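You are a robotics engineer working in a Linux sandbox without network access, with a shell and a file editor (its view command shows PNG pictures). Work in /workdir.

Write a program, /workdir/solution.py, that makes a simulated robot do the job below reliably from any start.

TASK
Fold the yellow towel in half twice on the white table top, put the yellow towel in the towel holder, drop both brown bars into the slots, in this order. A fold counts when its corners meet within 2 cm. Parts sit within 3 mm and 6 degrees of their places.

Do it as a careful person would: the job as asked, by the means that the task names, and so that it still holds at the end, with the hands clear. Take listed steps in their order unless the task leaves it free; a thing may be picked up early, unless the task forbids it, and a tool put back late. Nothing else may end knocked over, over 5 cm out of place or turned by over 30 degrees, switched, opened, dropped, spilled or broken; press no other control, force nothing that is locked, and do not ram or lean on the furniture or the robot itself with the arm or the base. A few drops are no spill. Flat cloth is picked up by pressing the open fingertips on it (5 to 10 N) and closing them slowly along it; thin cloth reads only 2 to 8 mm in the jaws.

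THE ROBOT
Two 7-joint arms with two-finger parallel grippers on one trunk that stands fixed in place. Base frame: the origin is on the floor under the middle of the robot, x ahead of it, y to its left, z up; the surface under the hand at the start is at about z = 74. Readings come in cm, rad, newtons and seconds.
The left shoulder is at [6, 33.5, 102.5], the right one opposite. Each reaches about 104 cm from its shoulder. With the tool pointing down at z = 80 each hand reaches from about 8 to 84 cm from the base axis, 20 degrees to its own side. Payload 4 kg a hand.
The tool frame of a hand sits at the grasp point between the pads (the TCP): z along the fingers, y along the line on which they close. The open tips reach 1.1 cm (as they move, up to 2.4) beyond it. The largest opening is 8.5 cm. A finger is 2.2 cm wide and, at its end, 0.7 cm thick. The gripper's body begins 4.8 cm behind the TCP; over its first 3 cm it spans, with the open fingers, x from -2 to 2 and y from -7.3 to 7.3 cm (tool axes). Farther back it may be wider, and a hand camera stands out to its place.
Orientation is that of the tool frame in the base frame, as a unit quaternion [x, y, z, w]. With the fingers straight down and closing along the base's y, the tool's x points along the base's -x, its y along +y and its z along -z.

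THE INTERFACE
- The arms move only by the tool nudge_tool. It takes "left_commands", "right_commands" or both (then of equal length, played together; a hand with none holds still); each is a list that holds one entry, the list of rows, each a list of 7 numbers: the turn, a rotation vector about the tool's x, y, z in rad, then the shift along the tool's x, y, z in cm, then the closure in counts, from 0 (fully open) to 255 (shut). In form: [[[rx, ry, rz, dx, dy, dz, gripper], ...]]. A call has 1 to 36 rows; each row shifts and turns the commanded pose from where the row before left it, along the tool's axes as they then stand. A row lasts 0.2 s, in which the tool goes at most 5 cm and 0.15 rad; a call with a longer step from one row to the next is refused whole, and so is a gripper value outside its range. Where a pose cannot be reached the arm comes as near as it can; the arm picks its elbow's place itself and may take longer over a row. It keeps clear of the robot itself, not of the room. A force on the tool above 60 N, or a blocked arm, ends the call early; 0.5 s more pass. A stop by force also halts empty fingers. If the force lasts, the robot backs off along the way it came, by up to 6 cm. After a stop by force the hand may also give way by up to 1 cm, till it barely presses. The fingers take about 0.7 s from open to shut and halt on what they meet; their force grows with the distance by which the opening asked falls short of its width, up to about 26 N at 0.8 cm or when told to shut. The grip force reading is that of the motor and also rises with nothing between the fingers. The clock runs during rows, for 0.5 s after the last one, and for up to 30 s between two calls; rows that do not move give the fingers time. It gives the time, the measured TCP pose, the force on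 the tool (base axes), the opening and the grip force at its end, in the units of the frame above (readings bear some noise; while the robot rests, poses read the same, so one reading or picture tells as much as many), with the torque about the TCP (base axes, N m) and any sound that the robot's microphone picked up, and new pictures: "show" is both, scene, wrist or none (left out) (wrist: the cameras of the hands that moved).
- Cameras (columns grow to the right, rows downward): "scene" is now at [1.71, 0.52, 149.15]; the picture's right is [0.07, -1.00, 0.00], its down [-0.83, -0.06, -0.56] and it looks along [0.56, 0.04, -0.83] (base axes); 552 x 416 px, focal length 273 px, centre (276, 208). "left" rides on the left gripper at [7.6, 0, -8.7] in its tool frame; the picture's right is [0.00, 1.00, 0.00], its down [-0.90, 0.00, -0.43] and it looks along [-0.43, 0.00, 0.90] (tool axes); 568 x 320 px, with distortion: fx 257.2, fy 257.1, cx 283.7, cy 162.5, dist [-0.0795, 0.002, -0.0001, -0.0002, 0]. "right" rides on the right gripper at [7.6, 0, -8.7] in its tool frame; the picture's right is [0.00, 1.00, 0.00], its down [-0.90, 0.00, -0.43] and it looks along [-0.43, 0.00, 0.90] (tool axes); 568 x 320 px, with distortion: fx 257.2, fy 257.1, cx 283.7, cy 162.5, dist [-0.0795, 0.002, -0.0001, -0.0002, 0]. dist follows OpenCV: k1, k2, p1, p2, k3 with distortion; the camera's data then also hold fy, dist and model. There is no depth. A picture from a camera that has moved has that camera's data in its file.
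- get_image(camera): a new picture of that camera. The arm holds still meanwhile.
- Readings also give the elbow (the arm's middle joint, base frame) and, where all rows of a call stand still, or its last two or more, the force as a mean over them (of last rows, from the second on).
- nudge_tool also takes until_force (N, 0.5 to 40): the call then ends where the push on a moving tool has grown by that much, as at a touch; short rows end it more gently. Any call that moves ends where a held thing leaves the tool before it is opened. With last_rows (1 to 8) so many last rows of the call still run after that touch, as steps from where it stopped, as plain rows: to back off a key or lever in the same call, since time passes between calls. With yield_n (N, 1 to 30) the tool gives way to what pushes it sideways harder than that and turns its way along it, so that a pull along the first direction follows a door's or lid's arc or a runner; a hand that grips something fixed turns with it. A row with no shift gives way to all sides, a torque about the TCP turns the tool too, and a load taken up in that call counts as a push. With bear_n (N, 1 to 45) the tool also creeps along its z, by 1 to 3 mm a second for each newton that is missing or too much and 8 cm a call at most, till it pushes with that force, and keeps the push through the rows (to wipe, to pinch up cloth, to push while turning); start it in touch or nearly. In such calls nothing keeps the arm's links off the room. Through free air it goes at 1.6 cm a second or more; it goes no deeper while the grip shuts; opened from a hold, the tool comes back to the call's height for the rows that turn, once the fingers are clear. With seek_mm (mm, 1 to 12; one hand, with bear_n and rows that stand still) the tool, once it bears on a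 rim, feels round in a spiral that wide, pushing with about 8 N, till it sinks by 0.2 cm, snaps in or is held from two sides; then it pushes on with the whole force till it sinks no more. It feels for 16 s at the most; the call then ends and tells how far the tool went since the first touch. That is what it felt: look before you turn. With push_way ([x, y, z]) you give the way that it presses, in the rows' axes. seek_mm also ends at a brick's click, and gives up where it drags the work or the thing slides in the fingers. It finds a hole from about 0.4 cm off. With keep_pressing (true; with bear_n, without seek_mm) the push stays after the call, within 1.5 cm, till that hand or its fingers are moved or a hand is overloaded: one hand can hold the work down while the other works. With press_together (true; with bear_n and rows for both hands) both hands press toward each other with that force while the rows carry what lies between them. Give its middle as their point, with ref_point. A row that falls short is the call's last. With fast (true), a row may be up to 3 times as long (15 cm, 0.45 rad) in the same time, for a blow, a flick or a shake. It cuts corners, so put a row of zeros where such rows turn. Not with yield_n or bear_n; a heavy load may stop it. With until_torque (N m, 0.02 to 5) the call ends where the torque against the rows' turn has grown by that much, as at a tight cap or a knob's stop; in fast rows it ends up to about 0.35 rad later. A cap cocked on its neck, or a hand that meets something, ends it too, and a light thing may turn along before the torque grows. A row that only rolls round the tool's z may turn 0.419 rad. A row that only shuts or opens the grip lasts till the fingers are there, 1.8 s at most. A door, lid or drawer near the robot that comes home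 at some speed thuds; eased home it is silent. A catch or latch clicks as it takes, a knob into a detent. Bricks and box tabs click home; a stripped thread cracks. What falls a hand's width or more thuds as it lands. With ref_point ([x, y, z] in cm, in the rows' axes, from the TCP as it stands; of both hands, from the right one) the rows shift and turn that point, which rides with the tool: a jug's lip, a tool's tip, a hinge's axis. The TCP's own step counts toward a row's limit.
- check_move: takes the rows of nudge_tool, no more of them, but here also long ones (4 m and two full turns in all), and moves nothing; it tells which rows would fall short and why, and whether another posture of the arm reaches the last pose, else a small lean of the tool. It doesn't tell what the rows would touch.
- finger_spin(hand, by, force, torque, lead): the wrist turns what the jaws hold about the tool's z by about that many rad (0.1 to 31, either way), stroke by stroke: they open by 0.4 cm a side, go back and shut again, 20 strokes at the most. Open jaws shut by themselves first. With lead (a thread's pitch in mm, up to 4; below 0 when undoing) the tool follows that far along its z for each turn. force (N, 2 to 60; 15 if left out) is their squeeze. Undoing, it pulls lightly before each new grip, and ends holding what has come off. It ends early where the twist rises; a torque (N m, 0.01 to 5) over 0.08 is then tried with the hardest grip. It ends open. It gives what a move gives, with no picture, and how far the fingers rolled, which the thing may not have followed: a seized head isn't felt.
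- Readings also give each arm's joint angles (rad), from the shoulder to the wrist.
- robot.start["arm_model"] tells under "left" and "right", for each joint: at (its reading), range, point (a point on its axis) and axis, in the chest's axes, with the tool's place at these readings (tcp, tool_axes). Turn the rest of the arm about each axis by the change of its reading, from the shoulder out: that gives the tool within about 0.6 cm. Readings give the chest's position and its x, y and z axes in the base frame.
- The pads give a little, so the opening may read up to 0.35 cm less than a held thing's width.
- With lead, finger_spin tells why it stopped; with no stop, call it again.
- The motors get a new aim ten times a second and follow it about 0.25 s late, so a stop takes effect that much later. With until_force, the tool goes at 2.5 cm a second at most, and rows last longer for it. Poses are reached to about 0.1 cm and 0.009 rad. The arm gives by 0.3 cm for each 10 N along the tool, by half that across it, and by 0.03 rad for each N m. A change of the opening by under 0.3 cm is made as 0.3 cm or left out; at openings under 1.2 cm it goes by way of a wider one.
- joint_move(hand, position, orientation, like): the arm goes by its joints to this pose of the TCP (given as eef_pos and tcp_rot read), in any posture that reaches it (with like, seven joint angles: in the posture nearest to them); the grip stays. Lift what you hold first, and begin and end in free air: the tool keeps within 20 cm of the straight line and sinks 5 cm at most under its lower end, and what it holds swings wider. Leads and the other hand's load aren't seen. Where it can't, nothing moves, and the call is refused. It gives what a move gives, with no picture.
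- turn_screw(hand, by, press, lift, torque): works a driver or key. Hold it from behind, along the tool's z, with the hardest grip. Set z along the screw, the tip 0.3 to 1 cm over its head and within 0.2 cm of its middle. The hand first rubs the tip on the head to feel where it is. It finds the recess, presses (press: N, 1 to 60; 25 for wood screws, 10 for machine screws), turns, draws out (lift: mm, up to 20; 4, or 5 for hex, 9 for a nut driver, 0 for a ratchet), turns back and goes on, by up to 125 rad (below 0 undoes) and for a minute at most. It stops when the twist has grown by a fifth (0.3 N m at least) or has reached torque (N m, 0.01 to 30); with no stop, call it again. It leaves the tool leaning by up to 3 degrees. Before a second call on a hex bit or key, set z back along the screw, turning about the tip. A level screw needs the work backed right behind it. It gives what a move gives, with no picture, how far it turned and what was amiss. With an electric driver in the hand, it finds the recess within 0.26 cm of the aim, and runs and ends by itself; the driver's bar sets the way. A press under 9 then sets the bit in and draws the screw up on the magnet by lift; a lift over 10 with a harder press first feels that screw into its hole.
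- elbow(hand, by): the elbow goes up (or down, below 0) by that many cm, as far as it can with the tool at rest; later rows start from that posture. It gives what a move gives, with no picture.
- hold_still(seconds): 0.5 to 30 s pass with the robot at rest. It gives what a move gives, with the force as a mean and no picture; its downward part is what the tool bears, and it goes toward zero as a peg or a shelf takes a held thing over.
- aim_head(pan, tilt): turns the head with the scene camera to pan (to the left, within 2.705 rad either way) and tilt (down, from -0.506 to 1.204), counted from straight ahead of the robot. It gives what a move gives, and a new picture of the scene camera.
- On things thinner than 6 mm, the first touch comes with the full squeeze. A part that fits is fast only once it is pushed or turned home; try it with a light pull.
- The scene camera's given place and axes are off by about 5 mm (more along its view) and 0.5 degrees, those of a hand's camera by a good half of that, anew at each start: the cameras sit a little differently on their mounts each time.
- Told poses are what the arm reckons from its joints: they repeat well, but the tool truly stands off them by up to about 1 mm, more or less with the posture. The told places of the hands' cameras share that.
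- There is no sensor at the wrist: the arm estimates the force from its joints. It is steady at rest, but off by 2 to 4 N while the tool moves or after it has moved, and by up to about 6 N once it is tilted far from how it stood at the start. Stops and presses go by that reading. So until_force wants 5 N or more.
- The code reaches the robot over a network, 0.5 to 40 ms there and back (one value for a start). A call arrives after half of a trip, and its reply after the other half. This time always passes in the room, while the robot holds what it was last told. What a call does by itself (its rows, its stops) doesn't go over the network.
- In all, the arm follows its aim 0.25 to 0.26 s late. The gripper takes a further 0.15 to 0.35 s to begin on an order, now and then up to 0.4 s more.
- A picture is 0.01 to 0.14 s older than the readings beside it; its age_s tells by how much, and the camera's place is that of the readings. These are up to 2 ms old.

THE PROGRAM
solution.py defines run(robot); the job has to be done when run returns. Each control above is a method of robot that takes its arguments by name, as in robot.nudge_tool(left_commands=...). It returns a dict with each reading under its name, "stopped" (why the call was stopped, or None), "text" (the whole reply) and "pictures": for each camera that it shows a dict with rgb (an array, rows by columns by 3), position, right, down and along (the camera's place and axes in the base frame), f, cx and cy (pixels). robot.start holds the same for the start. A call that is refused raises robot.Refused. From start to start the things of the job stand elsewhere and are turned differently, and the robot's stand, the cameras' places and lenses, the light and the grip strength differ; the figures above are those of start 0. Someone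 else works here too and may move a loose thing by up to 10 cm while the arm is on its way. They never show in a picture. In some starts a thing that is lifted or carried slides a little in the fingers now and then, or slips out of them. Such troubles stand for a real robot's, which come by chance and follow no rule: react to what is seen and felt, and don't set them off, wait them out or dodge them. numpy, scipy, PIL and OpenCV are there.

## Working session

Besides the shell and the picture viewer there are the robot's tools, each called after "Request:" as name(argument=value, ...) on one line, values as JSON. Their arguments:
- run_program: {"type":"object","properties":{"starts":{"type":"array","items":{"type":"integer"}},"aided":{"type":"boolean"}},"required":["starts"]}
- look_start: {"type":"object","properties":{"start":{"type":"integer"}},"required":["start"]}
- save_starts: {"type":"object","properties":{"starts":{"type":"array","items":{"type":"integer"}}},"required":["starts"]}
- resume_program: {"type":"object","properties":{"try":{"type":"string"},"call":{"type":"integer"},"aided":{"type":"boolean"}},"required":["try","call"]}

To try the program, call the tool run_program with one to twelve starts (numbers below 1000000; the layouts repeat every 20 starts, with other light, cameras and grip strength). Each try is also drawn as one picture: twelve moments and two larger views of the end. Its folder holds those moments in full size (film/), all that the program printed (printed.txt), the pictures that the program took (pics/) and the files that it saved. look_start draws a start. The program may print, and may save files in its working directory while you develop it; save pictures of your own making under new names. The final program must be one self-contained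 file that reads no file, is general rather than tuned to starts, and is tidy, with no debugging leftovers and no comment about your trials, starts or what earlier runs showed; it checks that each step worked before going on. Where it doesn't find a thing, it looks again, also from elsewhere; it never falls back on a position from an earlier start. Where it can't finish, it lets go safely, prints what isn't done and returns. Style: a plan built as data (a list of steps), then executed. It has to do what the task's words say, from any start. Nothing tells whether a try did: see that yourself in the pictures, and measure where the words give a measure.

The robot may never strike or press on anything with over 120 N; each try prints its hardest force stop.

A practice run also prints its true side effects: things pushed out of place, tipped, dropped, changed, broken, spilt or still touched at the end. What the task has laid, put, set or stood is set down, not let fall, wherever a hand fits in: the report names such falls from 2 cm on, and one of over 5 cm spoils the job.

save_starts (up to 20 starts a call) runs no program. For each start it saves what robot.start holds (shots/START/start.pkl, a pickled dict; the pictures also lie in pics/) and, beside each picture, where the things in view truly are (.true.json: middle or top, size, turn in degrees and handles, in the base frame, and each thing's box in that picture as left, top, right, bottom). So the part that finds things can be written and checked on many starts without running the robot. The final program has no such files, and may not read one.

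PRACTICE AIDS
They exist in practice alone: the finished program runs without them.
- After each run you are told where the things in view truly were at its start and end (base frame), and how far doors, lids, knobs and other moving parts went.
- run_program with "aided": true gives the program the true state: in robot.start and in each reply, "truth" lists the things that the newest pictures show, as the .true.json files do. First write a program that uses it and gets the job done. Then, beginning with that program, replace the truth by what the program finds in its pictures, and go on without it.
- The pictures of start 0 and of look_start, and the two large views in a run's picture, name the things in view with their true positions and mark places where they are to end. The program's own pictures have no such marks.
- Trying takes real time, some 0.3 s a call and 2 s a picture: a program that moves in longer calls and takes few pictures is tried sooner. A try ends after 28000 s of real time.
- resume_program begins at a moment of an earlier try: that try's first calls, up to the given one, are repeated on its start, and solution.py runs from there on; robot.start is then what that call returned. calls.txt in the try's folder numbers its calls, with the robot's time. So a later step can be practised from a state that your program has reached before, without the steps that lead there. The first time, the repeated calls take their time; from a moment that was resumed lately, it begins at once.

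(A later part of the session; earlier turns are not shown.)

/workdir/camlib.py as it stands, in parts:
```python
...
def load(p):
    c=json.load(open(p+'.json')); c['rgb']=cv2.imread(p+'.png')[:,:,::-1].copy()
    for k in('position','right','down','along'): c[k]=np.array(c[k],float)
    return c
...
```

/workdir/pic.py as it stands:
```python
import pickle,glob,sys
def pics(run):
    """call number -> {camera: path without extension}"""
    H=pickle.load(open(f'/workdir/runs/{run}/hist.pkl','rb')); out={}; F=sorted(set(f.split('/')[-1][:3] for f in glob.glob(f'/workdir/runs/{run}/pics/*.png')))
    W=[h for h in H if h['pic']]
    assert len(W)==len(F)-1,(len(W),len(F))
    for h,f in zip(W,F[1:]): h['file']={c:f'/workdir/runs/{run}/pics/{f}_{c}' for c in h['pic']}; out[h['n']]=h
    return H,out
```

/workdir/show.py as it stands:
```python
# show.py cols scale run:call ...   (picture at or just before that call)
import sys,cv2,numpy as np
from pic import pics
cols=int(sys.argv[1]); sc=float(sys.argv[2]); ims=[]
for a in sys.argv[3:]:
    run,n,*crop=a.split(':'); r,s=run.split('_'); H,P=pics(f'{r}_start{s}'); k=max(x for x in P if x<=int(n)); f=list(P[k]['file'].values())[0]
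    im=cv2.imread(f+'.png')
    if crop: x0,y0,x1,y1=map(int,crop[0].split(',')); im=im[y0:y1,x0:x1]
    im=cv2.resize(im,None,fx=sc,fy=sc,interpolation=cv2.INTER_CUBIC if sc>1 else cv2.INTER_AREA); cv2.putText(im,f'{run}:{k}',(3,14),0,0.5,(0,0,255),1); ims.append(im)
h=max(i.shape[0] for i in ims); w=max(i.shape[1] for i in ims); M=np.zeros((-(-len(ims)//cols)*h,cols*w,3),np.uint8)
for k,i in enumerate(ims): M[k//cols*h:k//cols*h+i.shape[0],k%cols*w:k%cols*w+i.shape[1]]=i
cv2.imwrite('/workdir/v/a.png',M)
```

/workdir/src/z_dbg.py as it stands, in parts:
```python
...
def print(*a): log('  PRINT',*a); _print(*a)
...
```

```bash
cd /workdir && ls runs | tail -30 && ls runs/014_3 && cat runs/014_3/log.txt && cat pic.py show.py
```

```text
012_start15
012_start19
012_start3
012_start5
012_start6
012_start7
013_start0
013_start1
013_start10
013_start11
013_start12
013_start14
013_start15
013_start19
013_start3
013_start5
013_start6
013_start7
014_start0
014_start10
014_start13
014_start14
014_start16
014_start17
014_start18
014_start19
014_start2
014_start3
014_start5
014_start7ls: cannot access 'runs/014_3': No such file or directory
```

```bash
cd /workdir && for d in runs/014_*; do echo $d; grep -A3 -m1 "mount" $d/log.txt | head -2; done; cat runs/014_0/log.txt; cat runs/014_13/log.txt | head -40
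```

```text
runs/014_start0
runs/014_start10
  mount [0.24,0.08,-0.11] [-0.08,0.19,-0.48]
 #23 holder ('[-0.17,-0.04]', '-0.11', -90.0)
runs/014_start13
  mount [-0.15,0.32,-0.13] [-0.03,0.14,-0.62]
 #69 holder ('[-0.01,0.12]', '0.06', -90.0)
runs/014_start14
  mount [-0.3,-0.26,0.07] [0.33,0.14,0.01]
 #23 holder ('[-0.11,0.05]', '-0.11', -90.0)
runs/014_start16
  mount [0.17,0.09,0.19] [0.28,-0.21,-0.06]
 #23 holder ('[-0.08,0.16]', '0.05', -90.0)
runs/014_start17
  mount [-0.08,0.11,-0.29] [0.04,0.08,-0.37]
 #23 holder ('[-0.13,-0.01]', '-0.14', -90.0)
runs/014_start18
  mount [-0.2,-0.13,-0.15] [-0.0,0.12,0.02]
 #23 holder ('[0.06,-0.02]', '0.05', -90.0)
runs/014_start19
  mount [0.06,-0.04,0.02] [0.01,-0.18,0.36]
 #23 holder ('[0.1,0.05]', '-0.10', -90.0)
runs/014_start2
  mount [-0.1,-0.22,0.38] [-0.14,-0.3,0.09]
 #23 holder ('[-0.04,0.01]', '-0.05', -90.0)
runs/014_start3
  mount [0.01,0.27,-0.06] [0.09,-0.14,0.08]
 #23 holder ('[0.03,0.03]', '-0.03', -90.0)
runs/014_start5
  mount [0.25,-0.15,0.07] [-0.13,0.12,-0.5]
 #23 holder ('[0.0,-0.08]', '-0.04', -90.0)
runs/014_start7
  mount [-0.36,0.07,-0.25] [-0.0,-0.04,0.21]
 #23 holder ('[0.05,0.12]', '0.03', -90.0)cat: runs/014_0/log.txt: No such file or directory
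cat: runs/014_13/log.txt: No such file or directory
```

```bash
cd /workdir && cat pic.py show.py; ls runs/014_start3 runs/014_start3/pics | head -80; cat runs/014_start3/log.txt; cat runs/014_start0/log.txt; head -40 runs/014_start13/log.txt
```

```text
import pickle,glob,sys
def pics(run):
    """call number -> {camera: path without extension}"""
    H=pickle.load(open(f'/workdir/runs/{run}/hist.pkl','rb')); out={}; F=sorted(set(f.split('/')[-1][:3] for f in glob.glob(f'/workdir/runs/{run}/pics/*.png')))
    W=[h for h in H if h['pic']]
    assert len(W)==len(F)-1,(len(W),len(F))
    for h,f in zip(W,F[1:]): h['file']={c:f'/workdir/runs/{run}/pics/{f}_{c}' for c in h['pic']}; out[h['n']]=h
    return H,out
# show.py cols scale run:call ...   (picture at or just before that call)
import sys,cv2,numpy as np
from pic import pics
cols=int(sys.argv[1]); sc=float(sys.argv[2]); ims=[]
for a in sys.argv[3:]:
    run,n,*crop=a.split(':'); r,s=run.split('_'); H,P=pics(f'{r}_start{s}'); k=max(x for x in P if x<=int(n)); f=list(P[k]['file'].values())[0]
    im=cv2.imread(f+'.png')
    if crop: x0,y0,x1,y1=map(int,crop[0].split(',')); im=im[y0:y1,x0:x1]
    im=cv2.resize(im,None,fx=sc,fy=sc,interpolation=cv2.INTER_CUBIC if sc>1 else cv2.INTER_AREA); cv2.putText(im,f'{run}:{k}',(3,14),0,0.5,(0,0,255),1); ims.append(im)
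h=max(i.shape[0] for i in ims); w=max(i.shape[1] for i in ims); M=np.zeros((-(-len(ims)//cols)*h,cols*w,3),np.uint8)
for k,i in enumerate(ims): M[k//cols*h:k//cols*h+i.shape[0],k%cols*w:k%cols*w+i.shape[1]]=i
cv2.imwrite('/workdir/v/a.png',M)
runs/014_start3:
calls.txt
film
film.png
hist.pkl
log.txt
pics
printed.txt
solution.py

runs/014_start3/pics:
000_left.json
000_left.png
000_right.json
000_right.png
000_scene.json
000_scene.png
002_scene.json
002_scene.png
004_scene.json
004_scene.png
010_left.json
010_left.png
013_left.json
013_left.png
017_left.json
017_left.png
020_left.json
020_left.png
024_left.json
024_left.png
027_left.json
027_left.png
033_left.json
033_left.png
036_left.json
036_left.png
043_right.json
043_right.png
058_left.json
058_left.png
062_left.json
062_left.png
068_right.json
068_right.png
082_left.json
082_left.png
086_left.json
086_left.png
097_left.json
097_left.png
109_left.json
109_left.png
111_scene.json
111_scene.png
116_right.json
116_right.png
135_left.json
135_left.png
143_left.json
143_left.png
148_scene.json
148_scene.png
152_left.json
152_left.png
159_left.json
159_left.png
166_scene.json
166_scene.png
170_left.json
170_left.png
177_left.json
177_left.png
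183_left.json
183_left.png
187_left.json
187_left.png
191_left.json
191_left.png
194_left.json
#0 t=0 find the towel and the holder
 #23 holder ('[0.25,-0.16]', '-0.10', -90.0)
 #23 holder None
 #23 holder ('[0.32,0.15]', '-0.18', -90.0)
 #23 holder ('[0.18,0.35]', '-0.03', -90.0)
 #23 holder ('[-0.07,0.18]', '-0.18', -90.0)
 #23 holder ('[-0.04,0.49]', '-0.21', -90.0)
  mount [0.01,0.27,-0.06] [0.09,-0.14,0.08]
 #23 holder ('[0.03,0.03]', '-0.03', -90.0)
#23 t=33 fold the towel in half
 #27 towel sides [28.7,42.0,29.5,41.9] mid-err [0.1,-0.0] own [[7.6,-41.0,0.0],[-21.2,-46.1,0.0],[-28.8,-5.4,0.0]] F1 41.7 41.4 M 50.9 top 75.0
   #34 gaps 0.28 0.24
   #35 pinched far 38.1 near 37.9 left 29.9 right 29.4
   #36 gaps 0.28 0.24
   #37 gaps 0.28 0.24
#40 t=76 fold the towel in half again
 #46 towel sides [20.7,29.8,20.7,29.8] mid-err [-0.2,-0.1] own [[0.4,-0.4,-0.2],[1.1,-30.0,-0.2],[-0.1,-29.9,-0.2]] F1 0.6 1.2 M 30.0 top 75.4
   #52 gaps 0.44 0.28
   #53 pinched far 0.5 near 1.0 left 26.4 right 26.3
   #54 gaps 0.44 0.24
   #55 gaps 0.44 0.24
#58 t=125 put the towel in the holder
 #64 towel sides [21.0,20.8,21.2,17.8] mid-err [0.5,1.5] own [[12.2,1.6,0.0],[13.2,0.4,0.1],[1.2,-0.8,0.0]] F1 12.3 12.1 M 13.2 top 78.1
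   #70 gaps 0.48 0.36
   #71 gaps 0.36 0.24
   #72 gaps 0.36 0.24
   #73 left hand out of reach, approached as far as the arm can: row 1
   #74 gaps 0.36 0.24
 #76 holder ('[-0.06,-0.1]', '0.09', -90.0)
#79 t=166 see that the towel is in the holder
 #85 holder ('[0.04,0.04]', '-0.02', -90.0)
 #85 bars []
 #85 stowed M 16.0 mid [3.3,3.1] top 78.1
#85 t=184 set a bar into the far slots
 #92 bar [0.27,-0.21] -0.3
 #108 bar [0.07,0.17] 0.1
   #116 STOP stopped in row 3 (left hand): the held thing left the tool; the commanded pose is now the measured one
  PRINT set a bar into the far slots: stopped in row 3 (left hand): the held thing left the tool; the commanded pose is now the measured one
 #124 bar [0.07,-0.01] -0.2
   #133 STOP stopped in row 6 (left hand): the held thing left the tool; the commanded pose is now the measured one
  PRINT set a bar into the far slots: stopped in row 6 (left hand): the held thing left the tool; the commanded pose is now the measured one
 #141 bar [-0.01,-0.02] -0.6
 #153 holder ('[-11.31,-0.01]', '0.08', -90.0)
 #157 holder ('[-11.32,-0.04]', '0.14', -90.0)
   #162 STOP stopped in row 9 (left hand): the force on the tool changed by as much as was asked; the commanded pose now li
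 #173 holder ('[0.05,0.02]', '-0.47', -90.0)
 #173 bars [('[5.2,-0.1,80.4]', 90.0, 90)]
#173 t=311 set a bar into the near slots
 #180 bar [-0.04,-0.11] -0.7
 #183 bar [0.24,-0.14] -0.7
   #188 STOP stopped in row 3 (right hand): the held thing left the tool; the commanded pose is now the measured one
  PRINT set a bar into the near slots: stopped in row 3 (right hand): the held thing left the tool; the commanded pose is now the measured one
 #196 bar [-0.39,-0.22] -0.3
 #212 bar [0.11,0.05] -0.4
 #224 holder None
   #229 STOP stopped in row 8 (left hand): the force on the tool changed by as much as was asked; the commanded pose now li
 #240 holder ('[0.05,-0.03]', '-0.58', -91.0)
 #240 bars [('[5.2,-0.2,80.4]', 90.0, 90), ('[-5.7,-0.1,80.3]', 89.0, 119)]
  PRINT Done.
#0 t=0 find the towel and the holder
 #23 holder ('[-0.1,-0.62]', '0.16', -90.0)
 #23 holder None
 #23 holder ('[-0.37,-0.02]', '0.35', -90.0)
 #23 holder None
 #23 holder ('[-0.03,0.42]', '0.21', -90.0)
 #23 holder ('[-0.18,-0.22]', '1.57', -90.0)
  PRINT find the towel and the holder: the holder did not show in the same place in all looks
 #46 holder ('[-0.05,-0.47]', '0.20', -90.0)
 #46 holder None
 #46 holder ('[0.55,-0.1]', '0.33', -90.0)
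 #46 holder None
 #46 holder ('[-0.04,0.36]', '0.23', -90.0)
 #46 holder ('[-0.2,-0.21]', '1.46', -90.0)
  PRINT find the towel and the holder: the holder did not show in the same place in all looks
 #69 holder ('[-0.09,-0.47]', '0.19', -90.0)
 #69 holder None
 #69 holder ('[0.51,-0.11]', '0.31', -90.0)
 #69 holder None
 #69 holder ('[-0.01,0.34]', '0.22', -90.0)
 #69 holder ('[0.19,0.07]', '0.26', -90.0)
  PRINT find the towel and the holder: the holder did not show in the same place in all looks
  PRINT Not done: find the towel and the holder; fold the towel in half; fold the towel in half again; put the towel in the holder; see that the towel is in the holder; set a bar into the far slots; set a bar into the near slots
#0 t=0 find the towel and the holder
 #23 holder ('[0.19,-0.56]', '-0.17', -90.0)
 #23 holder None
 #23 holder ('[-0.29,0.1]', '-0.11', -90.0)
 #23 holder None
 #23 holder ('[-0.04,0.4]', '-0.20', -90.0)
 #23 holder ('[0.02,-0.01]', '-0.04', -90.0)
  PRINT find the towel and the holder: the holder did not show in the same place in all looks
 #46 holder None
 #46 holder None
 #46 holder None
 #46 holder None
 #46 holder None
 #46 holder None
  PRINT find the towel and the holder: the holder did not show in the same place in all looks
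 #69 holder ('[0.19,0.07]', '-0.21', -90.0)
 #69 holder ('[0.23,-0.08]', '-0.05', -90.0)
 #69 holder ('[0.64,0.15]', '-0.10', -90.0)
 #69 holder None
 #69 holder ('[-0.07,0.43]', '-0.19', -90.0)
 #69 holder ('[0.03,0.05]', '-0.14', -90.0)
  mount [-0.15,0.32,-0.13] [-0.03,0.14,-0.62]
 #69 holder ('[-0.01,0.12]', '0.06', -90.0)
#69 t=87 fold the towel in half
 #76 towel sides [28.5,42.2,29.9,41.6] mid-err [0.0,0.1] own [[-3.1,-41.6,0.0],[-32.3,-39.2,0.0],[-29.2,2.1,0.0]] F1 41.7 41.4 M 50.9 top 75.0
   #83 gaps 0.35 0.74
   #84 pinched far 38.2 near 37.8 left 30.0 right 29.5
   #85 STOP stopped in row 4 (right hand): the held thing left the tool; the commanded pose is now the measured one
  PRINT fold the towel in half: stopped in row 4 (right hand): the held thing left the tool; the commanded pose is now the measured one
 #97 towel sides [29.4,37.8,30.1,33.7] mid-err [-0.6,-0.1] own [[-2.9,-33.3,0.0],[-32.6,-32.7,0.0],[-29.7,4.0,0.0]] F1 33.4 36.8 M 46.2 top 77.1
   #104 gaps 0.35 0.27
   #105 pinched far 30.0 near 32.2 left 29.9 right 29.6
   #106 gaps 0.31 0.27
   #107 gaps 0.31 0.27
#110 t=168 fold the towel in half again
 #116 towel sides [20.4,30.2,20.9,29.7] mid-err [0.1,0.2] own [[1.5,0.3,0.0],[0.0,-29.4,0.0],[-1.1,-29.9,0.0]] F1 1.5 1.2 M 30.3 top 75.6
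   #122 gaps 0.86 0.47
   #123 pinched far 2.1 near 0.8 left 25.4 right 26.1
   #124 gaps 0.35 0.47
   #125 gaps 0.35 0.47
```

```bash
cd /workdir && python3 show.py 3 1 014_0:8 014_0:11 014_0:14 014_0:17 014_0:20 014_0:23 014_3:8 014_3:11 014_3:14 014_3:17 014_3:20 014_3:23 && cat camlib.py
```

```text
import numpy as np, cv2, json
def load(p):
    c=json.load(open(p+'.json')); c['rgb']=cv2.imread(p+'.png')[:,:,::-1].copy()
    for k in('position','right','down','along'): c[k]=np.array(c[k],float)
    return c
def project(c,P):
    P=np.asarray(P,float); d=P-c['position']
    z=d@c['along']; x=d@c['right']/z; y=d@c['down']/z
    if 'dist' in c:
        k1,k2,p1,p2,k3=c['dist']; r2=x*x+y*y; s=1+k1*r2+k2*r2**2+k3*r2**3
        x,y=x*s+2*p1*x*y+p2*(r2+2*x*x), y*s+p1*(r2+2*y*y)+2*p2*x*y
    return np.stack([c['f']*x+c['cx'],c.get('fy',c['f'])*y+c['cy']],-1)
def ray(c,uv):
    uv=np.asarray(uv,float).reshape(-1,1,2)
    K=np.array([[c['f'],0,c['cx']],[0,c.get('fy',c['f']),c['cy']],[0,0,1]])
    n=cv2.undistortPointsIter(uv,K,np.array(c.get('dist',np.zeros(5)),float),None,None,(3,30,1e-9)).reshape(-1,2)
    return n[:,:1]*c['right']+n[:,1:]*c['down']+c['along']
def back(c,uv,val,ax=2):
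    r=ray(c,uv); return c['position']+r*((val-c['position'][ax])/r[:,ax])[:,None]
def rectify(c,o,u,v,nu,nv,res):
    a,b=np.meshgrid(np.arange(nu)*res,np.arange(nv)*res)
    P=np.array(o)+a[...,None]*np.array(u)+b[...,None]*np.array(v)
    m=project(c,P).astype(np.float32)
    return cv2.remap(c['rgb'],m[...,0],m[...,1],cv2.INTER_CUBIC)
```

View /workdir/v/a.png

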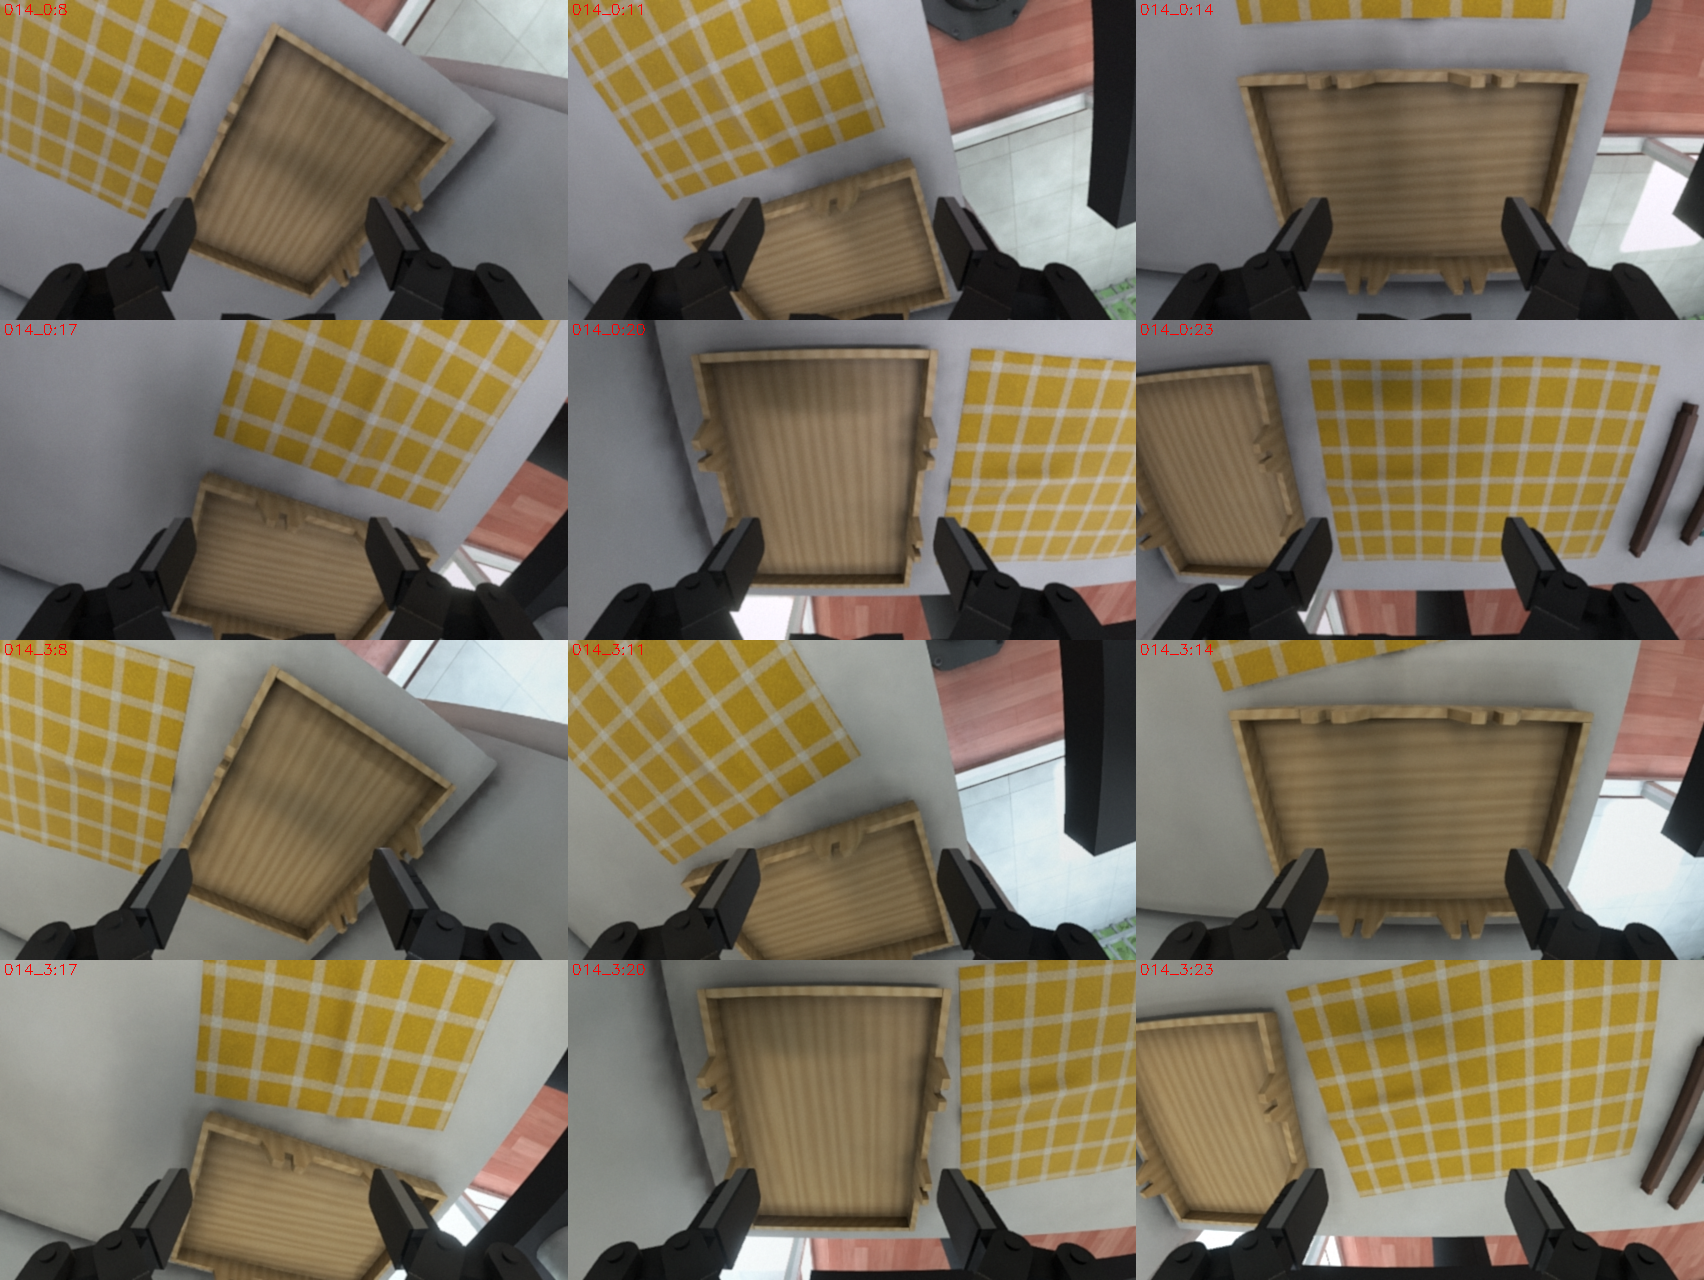

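```bash
cd /workdir && for s in 10 14 7 17 18; do echo == $s; sed -n '/far slots/,$p' runs/014_start$s/log.txt | cut -c1-170; done
```

```text
== 10
#85 t=172 set a bar into the far slots
 #92 bar [-0.37,0.25] -0.1
   #97 STOP stopped in row 3 (right hand): the held thing left the tool; the commanded pose is now the measured one
  PRINT set a bar into the far slots: stopped in row 3 (right hand): the held thing left the tool; the commanded pose is now the measured one
 #105 bar [-0.45,0.14] -0.1
 #121 bar [-0.1,-0.11] -0.5
  PRINT set a bar into the far slots: the bar is not in the fingers
   #127 STOP stopped in row 1 (left hand): the held thing left the tool; the commanded pose is now the measured one
 #136 bar [-0.17,-0.06] 0.2
 #148 holder ('[-0.19,-0.05]', '-0.06', -90.0)
 #152 holder ('[-0.17,-0.06]', '-0.13', -90.0)
 #165 holder ('[-0.17,-0.03]', '-0.25', -90.0)
 #165 bars [('[5.9,0.0,79.0]', -90.0, 0)]
#165 t=275 set a bar into the near slots
 #172 bar [-0.64,0.13] 0.3
 #188 bar [-0.14,-0.06] -0.1
 #200 holder ('[-0.16,-0.06]', '-0.15', -90.0)
   #205 STOP stopped in row 6 (left hand): the force on the tool changed by as much as was asked; the commanded pose now li
   #208 STOP stopped in row 3 (left hand): it sank and bears again, or is held from two sides; the commanded pose is now th
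  PRINT set a bar into the near slots: stopped in row 3 (left hand): it sank and bears again, or is held from two sides; the commanded pose is now the measured one
   #209 STOP stopped in row 1 (left hand): the force on the tool changed by as much as was asked; the commanded pose now li
 #218 bar None
  PRINT set a bar into the near slots: the bar is not where it was seen
 #226 bar None
  PRINT set a bar into the near slots: the bar is not where it was seen
  PRINT set a bar into the near slots: it found no way there; nothing moved
  PRINT Not done: set a bar into the near slots
== 14
#85 t=184 set a bar into the far slots
 #92 bar [-0.11,0.19] -0.5
 #95 bar [-0.14,0.17] -0.5
 #111 bar [-0.09,0.0] 0.2
 #123 holder None
 #127 holder None
 #140 holder ('[-0.08,0.04]', '-0.28', -90.0)
 #140 bars [('[6.0,0.0,79.0]', -90.0, 0)]
#140 t=258 set a bar into the near slots
 #147 bar None
  PRINT set a bar into the near slots: the bar is not where it was seen
 #155 bar None
  PRINT set a bar into the near slots: the bar is not where it was seen
 #163 bar None
  PRINT set a bar into the near slots: the bar is not where it was seen
 #171 bar None
  PRINT set a bar into the near slots: the bar is not where it was seen
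  PRINT Not done: set a bar into the near slots
== 7
#85 t=175 set a bar into the far slots
 #92 bar [0.12,0.18] -0.6
 #95 bar [-0.22,0.16] -0.7
 #111 bar [0.14,0.09] 0.4
 #123 holder ('[-11.07,0.05]', '0.05', -90.0)
 #127 holder None
   #132 STOP stopped in row 6 (left hand): the force on the tool changed by as much as was asked; the commanded pose now li
   #135 STOP stopped in row 3 (left hand): it sank and bears again, or is held from two sides; the commanded pose is now th
  PRINT set a bar into the far slots: stopped in row 3 (left hand): it sank and bears again, or is held from two sides; the commanded pose is now the measured one
   #136 STOP stopped in row 2 (left hand): the force on the tool changed by as much as was asked; the commanded pose now li
 #146 bar [-0.01,-0.38] -0.3
 #149 bar [0.25,-0.48] -0.4
 #164 bar [0.1,0.21] -0.1
 #176 holder ('[0.04,0.06]', '3.28', -87.0)
 #180 holder ('[-11.11,-0.65]', '3.33', -87.0)
   #185 STOP stopped in row 6 (left hand): the force on the tool changed by as much as was asked; the commanded pose now li
 #196 holder ('[0.1,0.09]', '1.92', -88.0)
 #196 bars [('[6.0,0.3,79.0]', -88.0, 0), ('[5.8,0.3,81.0]', -87.0, 0)]
#196 t=340 set a bar into the near slots
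 #203 bar None
  PRINT set a bar into the near slots: the bar is not where it was seen
 #211 bar None
  PRINT set a bar into the near slots: the bar is not where it was seen
 #219 bar None
  PRINT set a bar into the near slots: the bar is not where it was seen
 #227 bar None
  PRINT set a bar into the near slots: the bar is not where it was seen
  PRINT Not done: set a bar into the near slots
== 17
#85 t=182 set a bar into the far slots
 #92 bar [0.79,0.2] -0.5
 #108 bar [-0.13,-0.07] -0.6
   #117 STOP stopped in row 5 (left hand): the held thing left the tool; the commanded pose is now the measured one
  PRINT set a bar into the far slots: stopped in row 5 (left hand): the held thing left the tool; the commanded pose is now the measured one
 #125 bar [-0.09,-0.03] -0.0
 #137 holder None
 #141 holder None
 #154 holder ('[-0.18,0.04]', '-0.20', -90.0)
 #154 bars [('[5.9,0.0,79.0]', 90.0, 0)]
#154 t=270 set a bar into the near slots
   #159 right hand out of reach, approached as far as the arm can: row 2 (row 2: joint 4 at its end (1 is at the shoulder); short by 3.2 cm and 0.0 rad)
  PRINT set a bar into the near slots: a hand fell short of its pose
 #167 bar [0.68,0.05] 0.0
 #170 bar [0.76,0.04] -0.0
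 #186 bar [-0.08,-0.01] 0.3
 #198 holder ('[-0.1,-0.03]', '-1.18', -91.0)
 #202 holder None
 #206 holder None
 #210 holder ('[-0.14,-0.03]', '-5.23', -95.0)
   #215 STOP stopped in row 7 (left hand): the force on the tool changed by as much as was asked; the commanded pose now li
 #226 holder ('[-0.13,0.01]', '-7.17', -97.0)
 #226 bars [('[5.9,-0.8,79.0]', 83.0, 0), ('[-5.6,-0.4,78.7]', 85.0, 13)]
  PRINT Done.
== 18
#85 t=184 set a bar into the far slots
 #92 bar [0.46,0.02] -0.4
 #108 bar [0.05,0.19] -0.4
   #116 STOP stopped in row 3 (left hand): the held thing left the tool; the commanded pose is now the measured one
  PRINT set a bar into the far slots: stopped in row 3 (left hand): the held thing left the tool; the commanded pose is now the measured one
 #124 bar [0.04,-0.05] -0.2
 #127 bar [0.04,-0.07] -0.2
 #139 holder None
 #143 holder None
 #156 holder ('[0.02,-0.03]', '-0.09', -90.0)
 #156 bars [('[5.9,0.0,79.0]', 90.0, 0)]
#156 t=273 set a bar into the near slots
 #163 bar [-0.52,-0.08] 0.2
 #166 bar [-0.57,-0.1] 0.2
   #172 STOP stopped in row 16 (right hand): the held thing left the tool; the commanded pose is now the measured one
  PRINT set a bar into the near slots: stopped in row 16 (right hand): the held thing left the tool; the commanded pose is now the measured one
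 #181 bar None
  PRINT set a bar into the near slots: the bar is not where it was seen
 #189 bar None
  PRINT set a bar into the near slots: the bar is not where it was seen
 #197 bar None
  PRINT set a bar into the near slots: the bar is not where it was seen
  PRINT Not done: set a bar into the near slots
```

```bash
cd /workdir && python3 show.py 3 1 014_10:188 014_10:195 014_10:200 014_10:204 014_10:207 014_10:165 014_17:198 014_17:202 014_17:206 014_17:210 014_17:214 014_17:226
```

```text
(no output)
```

View /workdir/v/a.png

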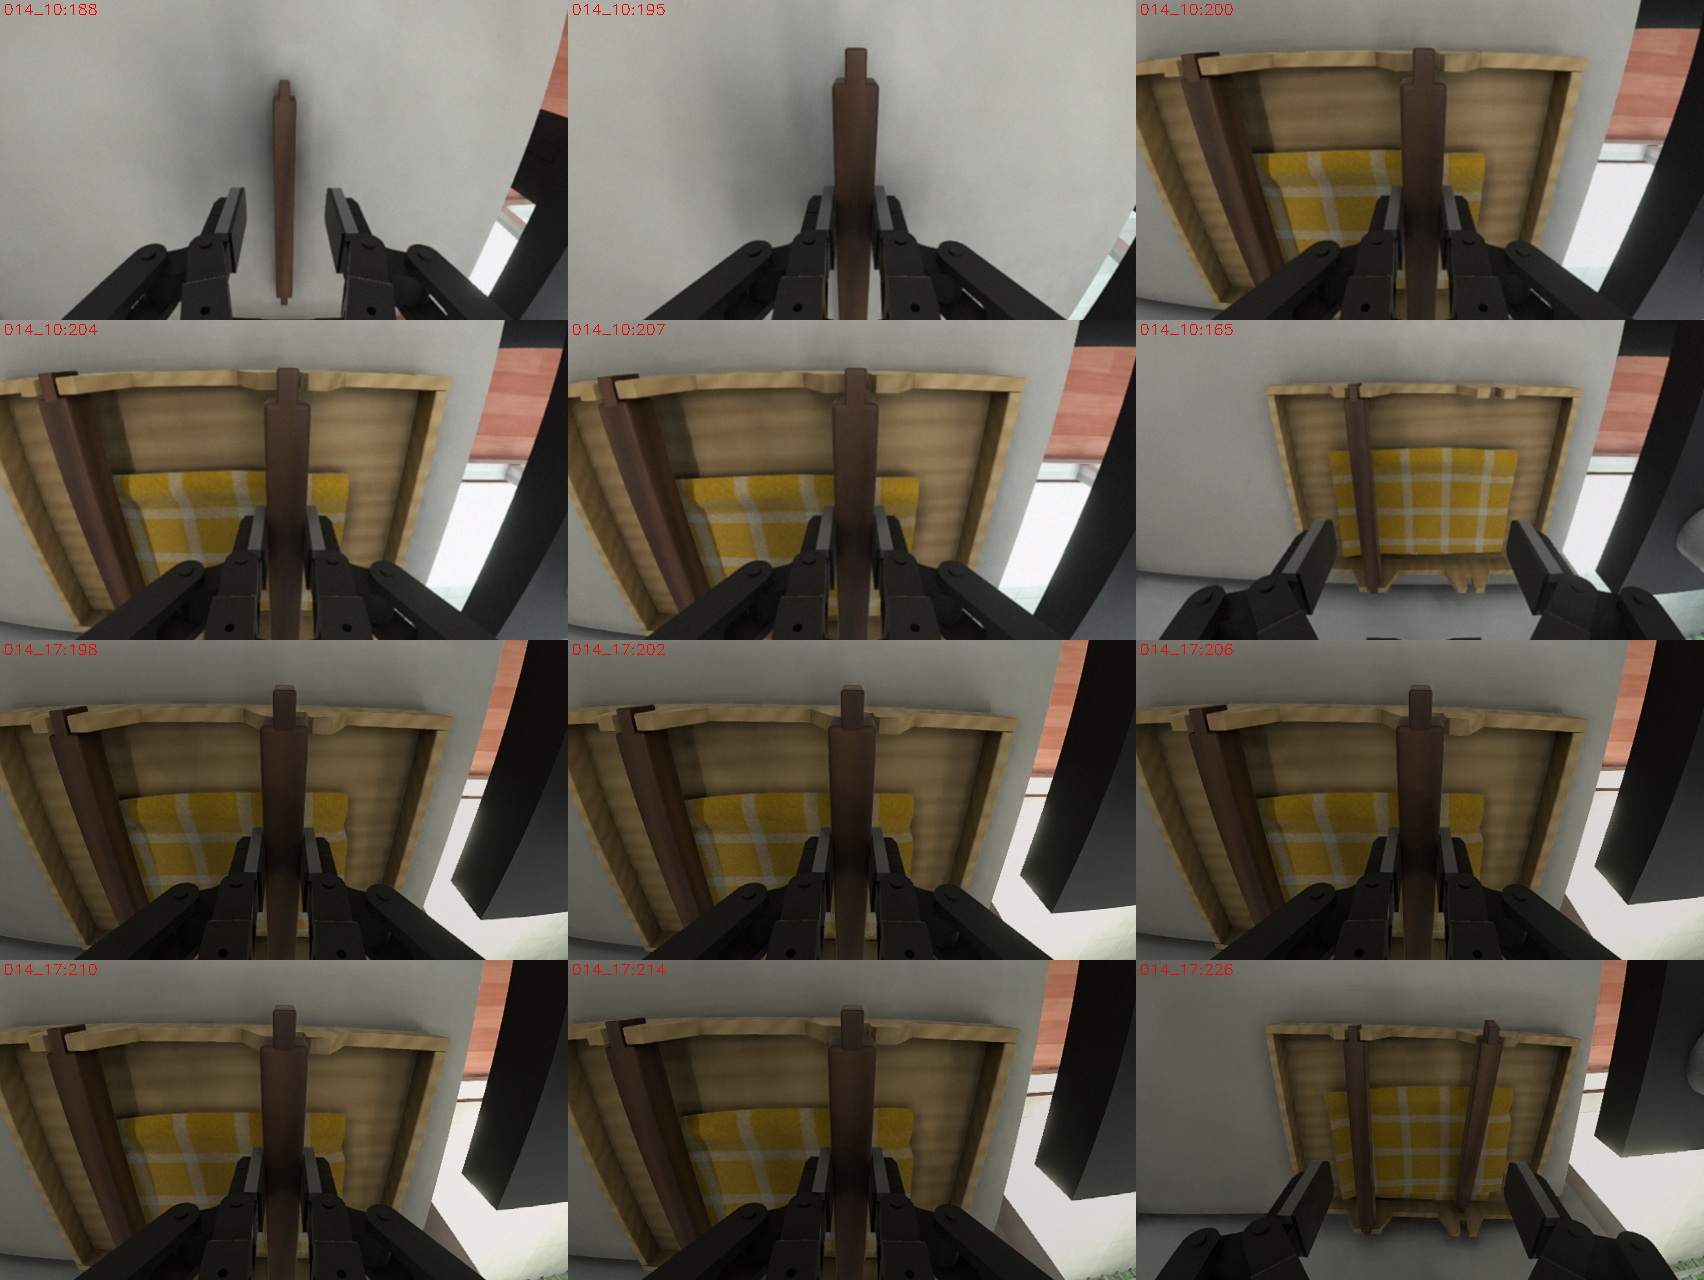

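```bash
cd /workdir && cat > t2.py <<'E'
import sys,pickle,numpy as np
run=sys.argv[1]; r,s=run.split('_'); a,b=int(sys.argv[2]),int(sys.argv[3]); hand=sys.argv[4]
H=pickle.load(open(f'runs/{r}_start{s}/hist.pkl','rb'))
for h in H:
    if a<=h['n']<=b:
        R=h['r']; k=h['kw']
        rows=k.get(hand+'_commands',[[]])[0]
        print(h['n'],h['name'],len(rows),{x:y for x,y in k.items() if 'commands' not in x and x not in('position','orientation','like')},'t',R.get('t'),'p',R.get(hand+'_eef_pos'),'F',R.get(hand+'_force'),'gap',R.get(hand+'_finger_gap'),'gf',R.get(hand+'_grasp_force'),(R.get('stopped') or '')[:60], [l for l in R.get('text','').split('\n') if 'sound' in l or 'hear' in l])
E
python3 t2.py 014_3 111 134 left; python3 t2.py 014_10 94 99 right;  python3 t2.py 014_10 122 128 left
```

```text
111 nudge_tool 6 {'until_force': 10} t 228.6 p [53.14, 5.98, 76.65] F [-2.2, -0.5, 0.9] gap 4.24 gf 0.0  []
112 nudge_tool 3 {} t 230.4 p [53.11, 5.94, 76.7] F [-1.0, -1.1, -0.5] gap 1.8 gf 39.2  []
113 nudge_tool 3 {} t 231.5 p [53.17, 5.88, 79.94] F [-0.1, -0.4, -0.1] gap 1.8 gf 39.3  []
114 hold_still 0 {'seconds': 0.5} t 232.6 p [53.14, 5.95, 79.87] F [-0.1, -0.2, -0.3] gap 1.8 gf 38.2  []
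115 get_image 0 {'camera': 'left'} t None p None F None gap None gf None  []
116 nudge_tool 3 {} t 233.8 p [53.15, 5.89, 83.97] F [-2.8, 0.0, -0.9] gap 0.0 gf 31.6 stopped in row 3 (left hand): the held thing left the tool;  []
117 nudge_tool 1 {} t 235.2 p [53.16, 5.91, 83.97] F [-2.7, 0.1, -0.8] gap 4.0 gf 0.0  []
118 nudge_tool 7 {} t 237.1 p [53.18, 5.86, 94.3] F [-0.8, -0.6, 0.8] gap 4.0 gf 0.1  []
119 hold_still 0 {'seconds': 0.5} t 238.1 p [53.21, 5.89, 94.22] F [-0.8, -0.5, 0.7] gap 4.0 gf 0.1  []
120 get_image 0 {'camera': 'scene'} t None p None F None gap None gf None  []
121 joint_move 0 {'hand': 'left'} t 239.4 p [53.12, 5.48, 92.16] F [-1.9, -1.7, 0.7] gap 4.0 gf 0.1  []
122 nudge_tool 2 {} t 240.8 p [53.08, 3.45, 85.64] F [-2.4, -2.3, 0.1] gap 4.28 gf 0.1  []
123 hold_still 0 {'seconds': 0.5} t 241.9 p [53.08, 3.44, 85.66] F [-2.3, -2.4, 0.1] gap 4.28 gf 0.0  []
124 get_image 0 {'camera': 'left'} t None p None F None gap None gf None  []
125 nudge_tool 4 {} t 243.4 p [53.14, 5.13, 79.48] F [-0.6, -0.9, 0.0] gap 4.28 gf 0.1  []
126 nudge_tool 1 {} t 244.3 p [53.17, 5.02, 79.65] F [-0.6, -1.1, 0.1] gap 4.28 gf 0.1  []
127 nudge_tool 7 {'until_force': 10} t 246.2 p [53.22, 5.09, 76.52] F [-1.7, -0.5, -1.0] gap 4.28 gf 0.1  []
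128 nudge_tool 3 {} t 248.0 p [53.25, 5.1, 76.65] F [-1.7, -0.4, -1.7] gap 1.8 gf 38.7  []
129 nudge_tool 3 {} t 249.1 p [53.2, 5.08, 79.83] F [-0.9, -0.6, -1.1] gap 1.8 gf 39.5  []
130 hold_still 0 {'seconds': 0.5} t 250.2 p [53.2, 5.1, 79.79] F [-0.9, -0.7, -1.0] gap 1.8 gf 38.7  []
131 get_image 0 {'camera': 'left'} t None p None F None gap None gf None  []
132 nudge_tool 3 {} t 251.4 p [53.14, 5.06, 83.92] F [-0.7, -0.7, -1.1] gap 1.8 gf 38.2  []
133 nudge_tool 16 {} t 252.9 p [55.27, 14.84, 83.79] F [-0.2, -0.8, 0.9] gap 0.0 gf 27.9 stopped in row 6 (left hand): the held thing left the tool;  []
134 nudge_tool 1 {} t 254.2 p [55.27, 14.84, 83.8] F [0.1, -0.6, 0.2] gap 4.0 gf 0.1  []
94 nudge_tool 1 {} t 186.0 p [45.98, -37.57, 79.63] F [0.1, -1.2, 0.1] gap 4.24 gf 0.1  []
95 nudge_tool 7 {'until_force': 10} t 188.0 p [46.11, -37.51, 76.57] F [1.1, 0.2, 1.8] gap 4.24 gf 0.0  []
96 nudge_tool 3 {} t 189.9 p [46.1, -37.51, 76.57] F [1.2, 0.2, 1.7] gap 1.8 gf 40.7  []
97 nudge_tool 3 {} t 191.0 p [46.13, -37.56, 79.84] F [0.3, -1.6, -0.9] gap 0.0 gf 32.9 stopped in row 3 (right hand): the held thing left the tool; []
98 nudge_tool 1 {} t 192.3 p [46.13, -37.56, 79.84] F [0.0, -1.4, -0.7] gap 4.0 gf 0.0  []
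99 nudge_tool 10 {} t 194.8 p [46.13, -37.6, 94.24] F [1.7, -0.8, 0.3] gap 4.0 gf 0.1  []
122 nudge_tool 4 {} t 229.5 p [51.51, -8.7, 79.64] F [-1.3, -1.9, 0.5] gap 4.24 gf 0.1  []
123 nudge_tool 1 {} t 230.2 p [51.38, -8.75, 79.53] F [-0.8, -1.6, 0.1] gap 4.24 gf 0.1  []
124 nudge_tool 6 {'until_force': 10} t 232.0 p [51.53, -8.66, 76.65] F [-0.7, -1.4, -0.6] gap 4.24 gf 0.2  []
125 nudge_tool 3 {} t 233.5 p [51.53, -8.66, 76.65] F [-0.8, -1.3, -0.9] gap 1.8 gf 41.2  []
126 nudge_tool 3 {} t 234.7 p [51.52, -8.65, 79.86] F [-1.1, -0.8, -0.5] gap 1.08 gf 1.6  []
127 nudge_tool 3 {'until_force': 7} t 235.1 p [51.52, -8.65, 79.83] F [-1.1, -0.9, -0.3] gap 0.0 gf 33.2 stopped in row 1 (left hand): the held thing left the tool;  []
128 nudge_tool 2 {} t 237.2 p [51.51, -8.64, 79.82] F [-1.0, -0.9, -0.5] gap 4.0 gf 0.1  []
```

```bash
cd /workdir && for s in 2 3 5 7 10 13 14 16 17 18 19; do echo "$s: slips $(grep -c 'STOP.*left the tool' runs/014_start$s/log.txt) bars-measured $(grep -c ' bar \[' runs/014_start$s/log.txt)"; done; cat runs/014_start3/printed.txt | tail -20; python3 - <<'E'
import pickle
H=pickle.load(open('/workdir/runs/014_start3/hist.pkl','rb'))
print(H[115]['r']['text']); print(H[115]['r'].keys())
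E
```

```text
2: slips 2 bars-measured 3
3: slips 3 bars-measured 8
5: slips 0 bars-measured 8
7: slips 0 bars-measured 6
10: slips 2 bars-measured 6
13: slips 1 bars-measured 6
14: slips 0 bars-measured 3
16: slips 0 bars-measured 2
17: slips 1 bars-measured 6
18: slips 2 bars-measured 6
19: slips 0 bars-measured 8
set a bar into the far slots: stopped in row 3 (left hand): the held thing left the tool; the commanded pose is now the measured one
set a bar into the far slots: stopped in row 6 (left hand): the held thing left the tool; the commanded pose is now the measured one
set a bar into the near slots: stopped in row 3 (right hand): the held thing left the tool; the commanded pose is now the measured one
Done.
t: 233.8
left_eef_pos: [53.15, 5.89, 83.97]
left_tcp_rot: [0.708, -0.706, -0.001, 0.001]
left_force: [-2.8, 0.0, -0.9]
left_torque: [-0.02, -0.33, -0.04]
left_finger_gap: 0.0
left_grasp_force: 31.6
left_joint angles: [0.817, 0.798, 0.534, 1.447, -0.445, 1.023, 1.389]
left_elbow: [27.18, 11.3, 131.59]
right_eef_pos: [36.0, -58.01, 101.03]
right_tcp_rot: [0.708, 0.706, 0.001, -0.001]
right_force: [-0.1, 1.3, 0.3]
right_torque: [-0.27, -0.1, -0.02]
right_finger_gap: 8.52
right_grasp_force: 0.0
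right_joint angles: [-1.477, 0.445, -1.122, 1.681, 0.414, 1.283, 1.84]
right_elbow: [6.68, -50.6, 140.7]
left joints allow a turn about the tool's z of: [2.618, -4.887]
chest position: [-0.01, 0.02, 102.47]
chest axes: [[1.0, 0.0, 0.0], [0.0, 1.0, 0.0], [0.0, 0.0, 1.0]]
head pan, tilt: [0.171, 0.82]
stopped in row 3 (left hand): the held thing left the tool; the commanded pose is now the measured one
dict_keys(['stopped', 'text', 't', 'left_eef_pos', 'left_tcp_rot', 'left_force', 'left_torque', 'left_finger_gap', 'left_grasp_force', 'left_joint angles', 'left_elbow', 'right_eef_pos', 'right_tcp_rot', 'right_force', 'right_torque', 'right_finger_gap', 'right_grasp_force', 'right_joint angles', 'right_elbow', "left joints allow a turn about the tool's z of", 'chest position', 'chest axes', 'head pan, tilt', 'stopped in row 3 (left hand)', 'truth'])
```

```bash
cd /workdir && cat > t3.py <<'E'
import sys,pickle,numpy as np,glob
from scipy.spatial.transform import Rotation as R
for s in (2,3,5,7,10,13,14,16,17,18,19):
    H=pickle.load(open(f'runs/014_start{s}/hist.pkl','rb')); last=None; out=[]
    for h in H:
        r=h['r']
        if r.get('left_eef_pos') is not None: last=r
        if 'left the tool' in (r.get('stopped') or ''): out.append(f"#{h['n']} SLIP")
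        if 'left' in h['pic'] and 1.5<last['left_finger_gap']<2.1:
            bs=[t for t in r['truth'] if t['name']=='holder bar']; p=np.array(last['left_eef_pos']); A=R.from_quat(last['left_tcp_rot']).as_matrix()
            if not bs: continue
            b=min(bs,key=lambda t:np.linalg.norm(np.array(t['centre'])-p))
            out.append(f"#{h['n']} t{last['t']:.0f} {np.round((np.array(b['centre'])-p)@A,1).tolist()} tilt {b['tilt']}")
    print(s,' | '.join(out))
print(b)
E
python3 t3.py
```

```text
2 #101 SLIP | #115 SLIP
3 #115 t233 [-4.4, 0.0, 1.7] tilt 0 | #116 SLIP | #131 t250 [-4.5, -0.0, 1.7] tilt 0 | #133 SLIP | #148 t270 [-4.5, -0.0, 1.7] tilt 90 | #153 t276 [-4.5, -0.0, 1.7] tilt 90 | #157 t279 [-4.6, -0.0, 1.7] tilt 90 | #161 t282 [-4.5, 0.0, 1.6] tilt 90 | #164 t285 [-4.5, 0.0, 1.7] tilt 90 | #167 t303 [-4.6, -0.0, 1.6] tilt 90 | #188 SLIP | #219 t378 [-4.4, -0.0, 1.6] tilt 90 | #224 t384 [-4.4, -0.0, 1.6] tilt 91 | #228 t387 [-4.5, -0.0, 1.6] tilt 90 | #231 t390 [-4.5, 0.0, 1.6] tilt 90 | #234 t408 [-4.5, -0.0, 1.5] tilt 90
5 #124 t245 [-4.6, 0.0, 1.6] tilt 0 | #129 t252 [-4.7, 0.0, 1.6] tilt 0 | #133 t254 [-4.7, -0.0, 1.6] tilt 1 | #137 t257 [-4.7, 0.0, 1.6] tilt 0 | #140 t260 [-4.7, 0.0, 1.3] tilt 4 | #179 t320 [-4.5, -0.1, 1.6] tilt 0 | #184 t327 [-4.6, 0.0, 1.5] tilt 0 | #188 t329 [-4.6, -0.0, 1.6] tilt 0 | #191 t332 [-4.6, 0.1, 1.6] tilt 0
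7 #118 t226 [-4.4, 0.1, 1.7] tilt 0 | #123 t233 [-4.4, 0.0, 1.7] tilt 1 | #127 t236 [-4.4, 0.0, 1.7] tilt 0 | #131 t239 [-4.4, 0.0, 1.7] tilt 1 | #134 t241 [-4.4, -0.0, 1.7] tilt 1 | #171 t299 [-4.2, -0.0, 1.6] tilt 0 | #176 t306 [-4.3, 0.1, 1.7] tilt 0 | #180 t309 [-4.2, 0.1, 1.6] tilt 1 | #184 t311 [-4.3, 0.0, 1.7] tilt 0 | #187 t314 [-4.3, -0.0, 1.6] tilt 0 | #190 t332 [-4.3, 0.1, 1.5] tilt 0
10 #97 SLIP | #127 SLIP | #143 t252 [-4.5, -0.1, 1.7] tilt 0 | #148 t259 [-4.6, -0.0, 1.6] tilt 0 | #152 t261 [-4.5, -0.1, 1.7] tilt 0 | #156 t264 [-4.6, -0.0, 1.6] tilt 0 | #159 t268 [-4.6, -0.0, 1.7] tilt 0 | #195 t324 [-4.6, -0.0, 1.6] tilt 0 | #200 t331 [-4.7, -0.1, 1.6] tilt 1 | #204 t334 [-4.6, -0.0, 1.6] tilt 0 | #207 t336 [-4.7, -0.0, 1.5] tilt 0
13 #85 SLIP | #188 t317 [-4.4, -0.0, 1.6] tilt 0 | #193 t324 [-4.3, -0.0, 1.7] tilt 0 | #197 t326 [-4.4, -0.0, 1.6] tilt 0 | #201 t329 [-4.4, -0.1, 1.7] tilt 1 | #204 t332 [-4.4, -0.1, 2.0] tilt 5 | #241 t393 [-4.4, 0.0, 1.7] tilt 0 | #246 t400 [-4.4, 0.0, 1.7] tilt 0 | #250 t402 [-4.4, -0.0, 1.7] tilt 0 | #254 t405 [-4.5, -0.0, 1.7] tilt 0 | #257 t408 [-4.4, -0.0, 1.6] tilt 0 | #260 t426 [-4.4, 0.0, 1.5] tilt 0
14 #118 t236 [-4.5, -0.1, 1.7] tilt 0 | #123 t242 [-4.5, -0.0, 1.7] tilt 0 | #127 t245 [-4.5, -0.0, 1.7] tilt 0 | #131 t247 [-4.5, 0.0, 1.8] tilt 0 | #134 t251 [-4.5, -0.0, 1.6] tilt 0
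16 #115 t224 [-4.4, -0.0, 1.5] tilt 0 | #120 t231 [-4.4, -0.0, 1.5] tilt 0 | #124 t233 [-4.4, -0.0, 1.6] tilt 0 | #128 t236 [-4.4, -0.1, 1.5] tilt 0 | #131 t240 [-4.5, -0.1, 1.6] tilt 0
17 #115 t229 [-4.6, -0.1, 1.6] tilt 0 | #117 SLIP | #132 t247 [-4.6, -0.0, 1.7] tilt 0 | #137 t253 [-4.6, -0.1, 1.9] tilt 2 | #141 t256 [-4.6, -0.0, 1.8] tilt 2 | #145 t258 [-4.6, -0.0, 1.8] tilt 2 | #148 t262 [-4.5, -0.0, 1.8] tilt 1 | #193 t330 [-4.5, -0.0, 1.6] tilt 0 | #198 t336 [-4.5, 0.0, 2.0] tilt 3 | #202 t339 [-4.5, -0.0, 2.0] tilt 4 | #206 t342 [-4.6, 0.0, 2.0] tilt 4 | #210 t344 [-4.5, -0.0, 2.0] tilt 4 | #214 t347 [-4.5, 0.1, 2.1] tilt 4 | #217 t350 [-4.5, -0.0, 2.1] tilt 5 | #220 t368 [-4.5, 0.0, 2.2] tilt 10
18 #115 t231 [-4.2, -0.0, 1.6] tilt 0 | #116 SLIP | #134 t250 [-4.5, 0.1, 1.6] tilt 0 | #139 t256 [-4.5, -0.0, 1.6] tilt 0 | #143 t259 [-4.5, 0.0, 1.5] tilt 0 | #147 t261 [-4.5, 0.0, 1.6] tilt 0 | #150 t265 [-4.5, -0.0, 1.5] tilt 0 | #172 SLIP
19 #133 t249 [-4.4, -0.1, 1.6] tilt 0 | #138 t256 [-4.5, -0.0, 1.6] tilt 1 | #142 t258 [-4.4, -0.0, 1.6] tilt 0 | #146 t261 [-4.5, -0.0, 1.6] tilt 0 | #149 t265 [-4.4, -0.0, 1.6] tilt 0 | #188 t323 [-4.5, -0.0, 1.6] tilt 0 | #193 t329 [-4.5, -0.0, 1.6] tilt 1 | #197 t332 [-4.5, 0.0, 1.6] tilt 0 | #200 t335 [-4.4, 0.0, 1.6] tilt 1 | #203 t354 [-4.4, -0.0, 1.5] tilt 0
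{'name': 'holder bar', 'centre': [48.0, 30.5, 79.0], 'size': [24.2, 1.8, 2.0], 'yaw': -90.0, 'tilt': 0, 'foot_top_z': [78.0, 80.0]}
```

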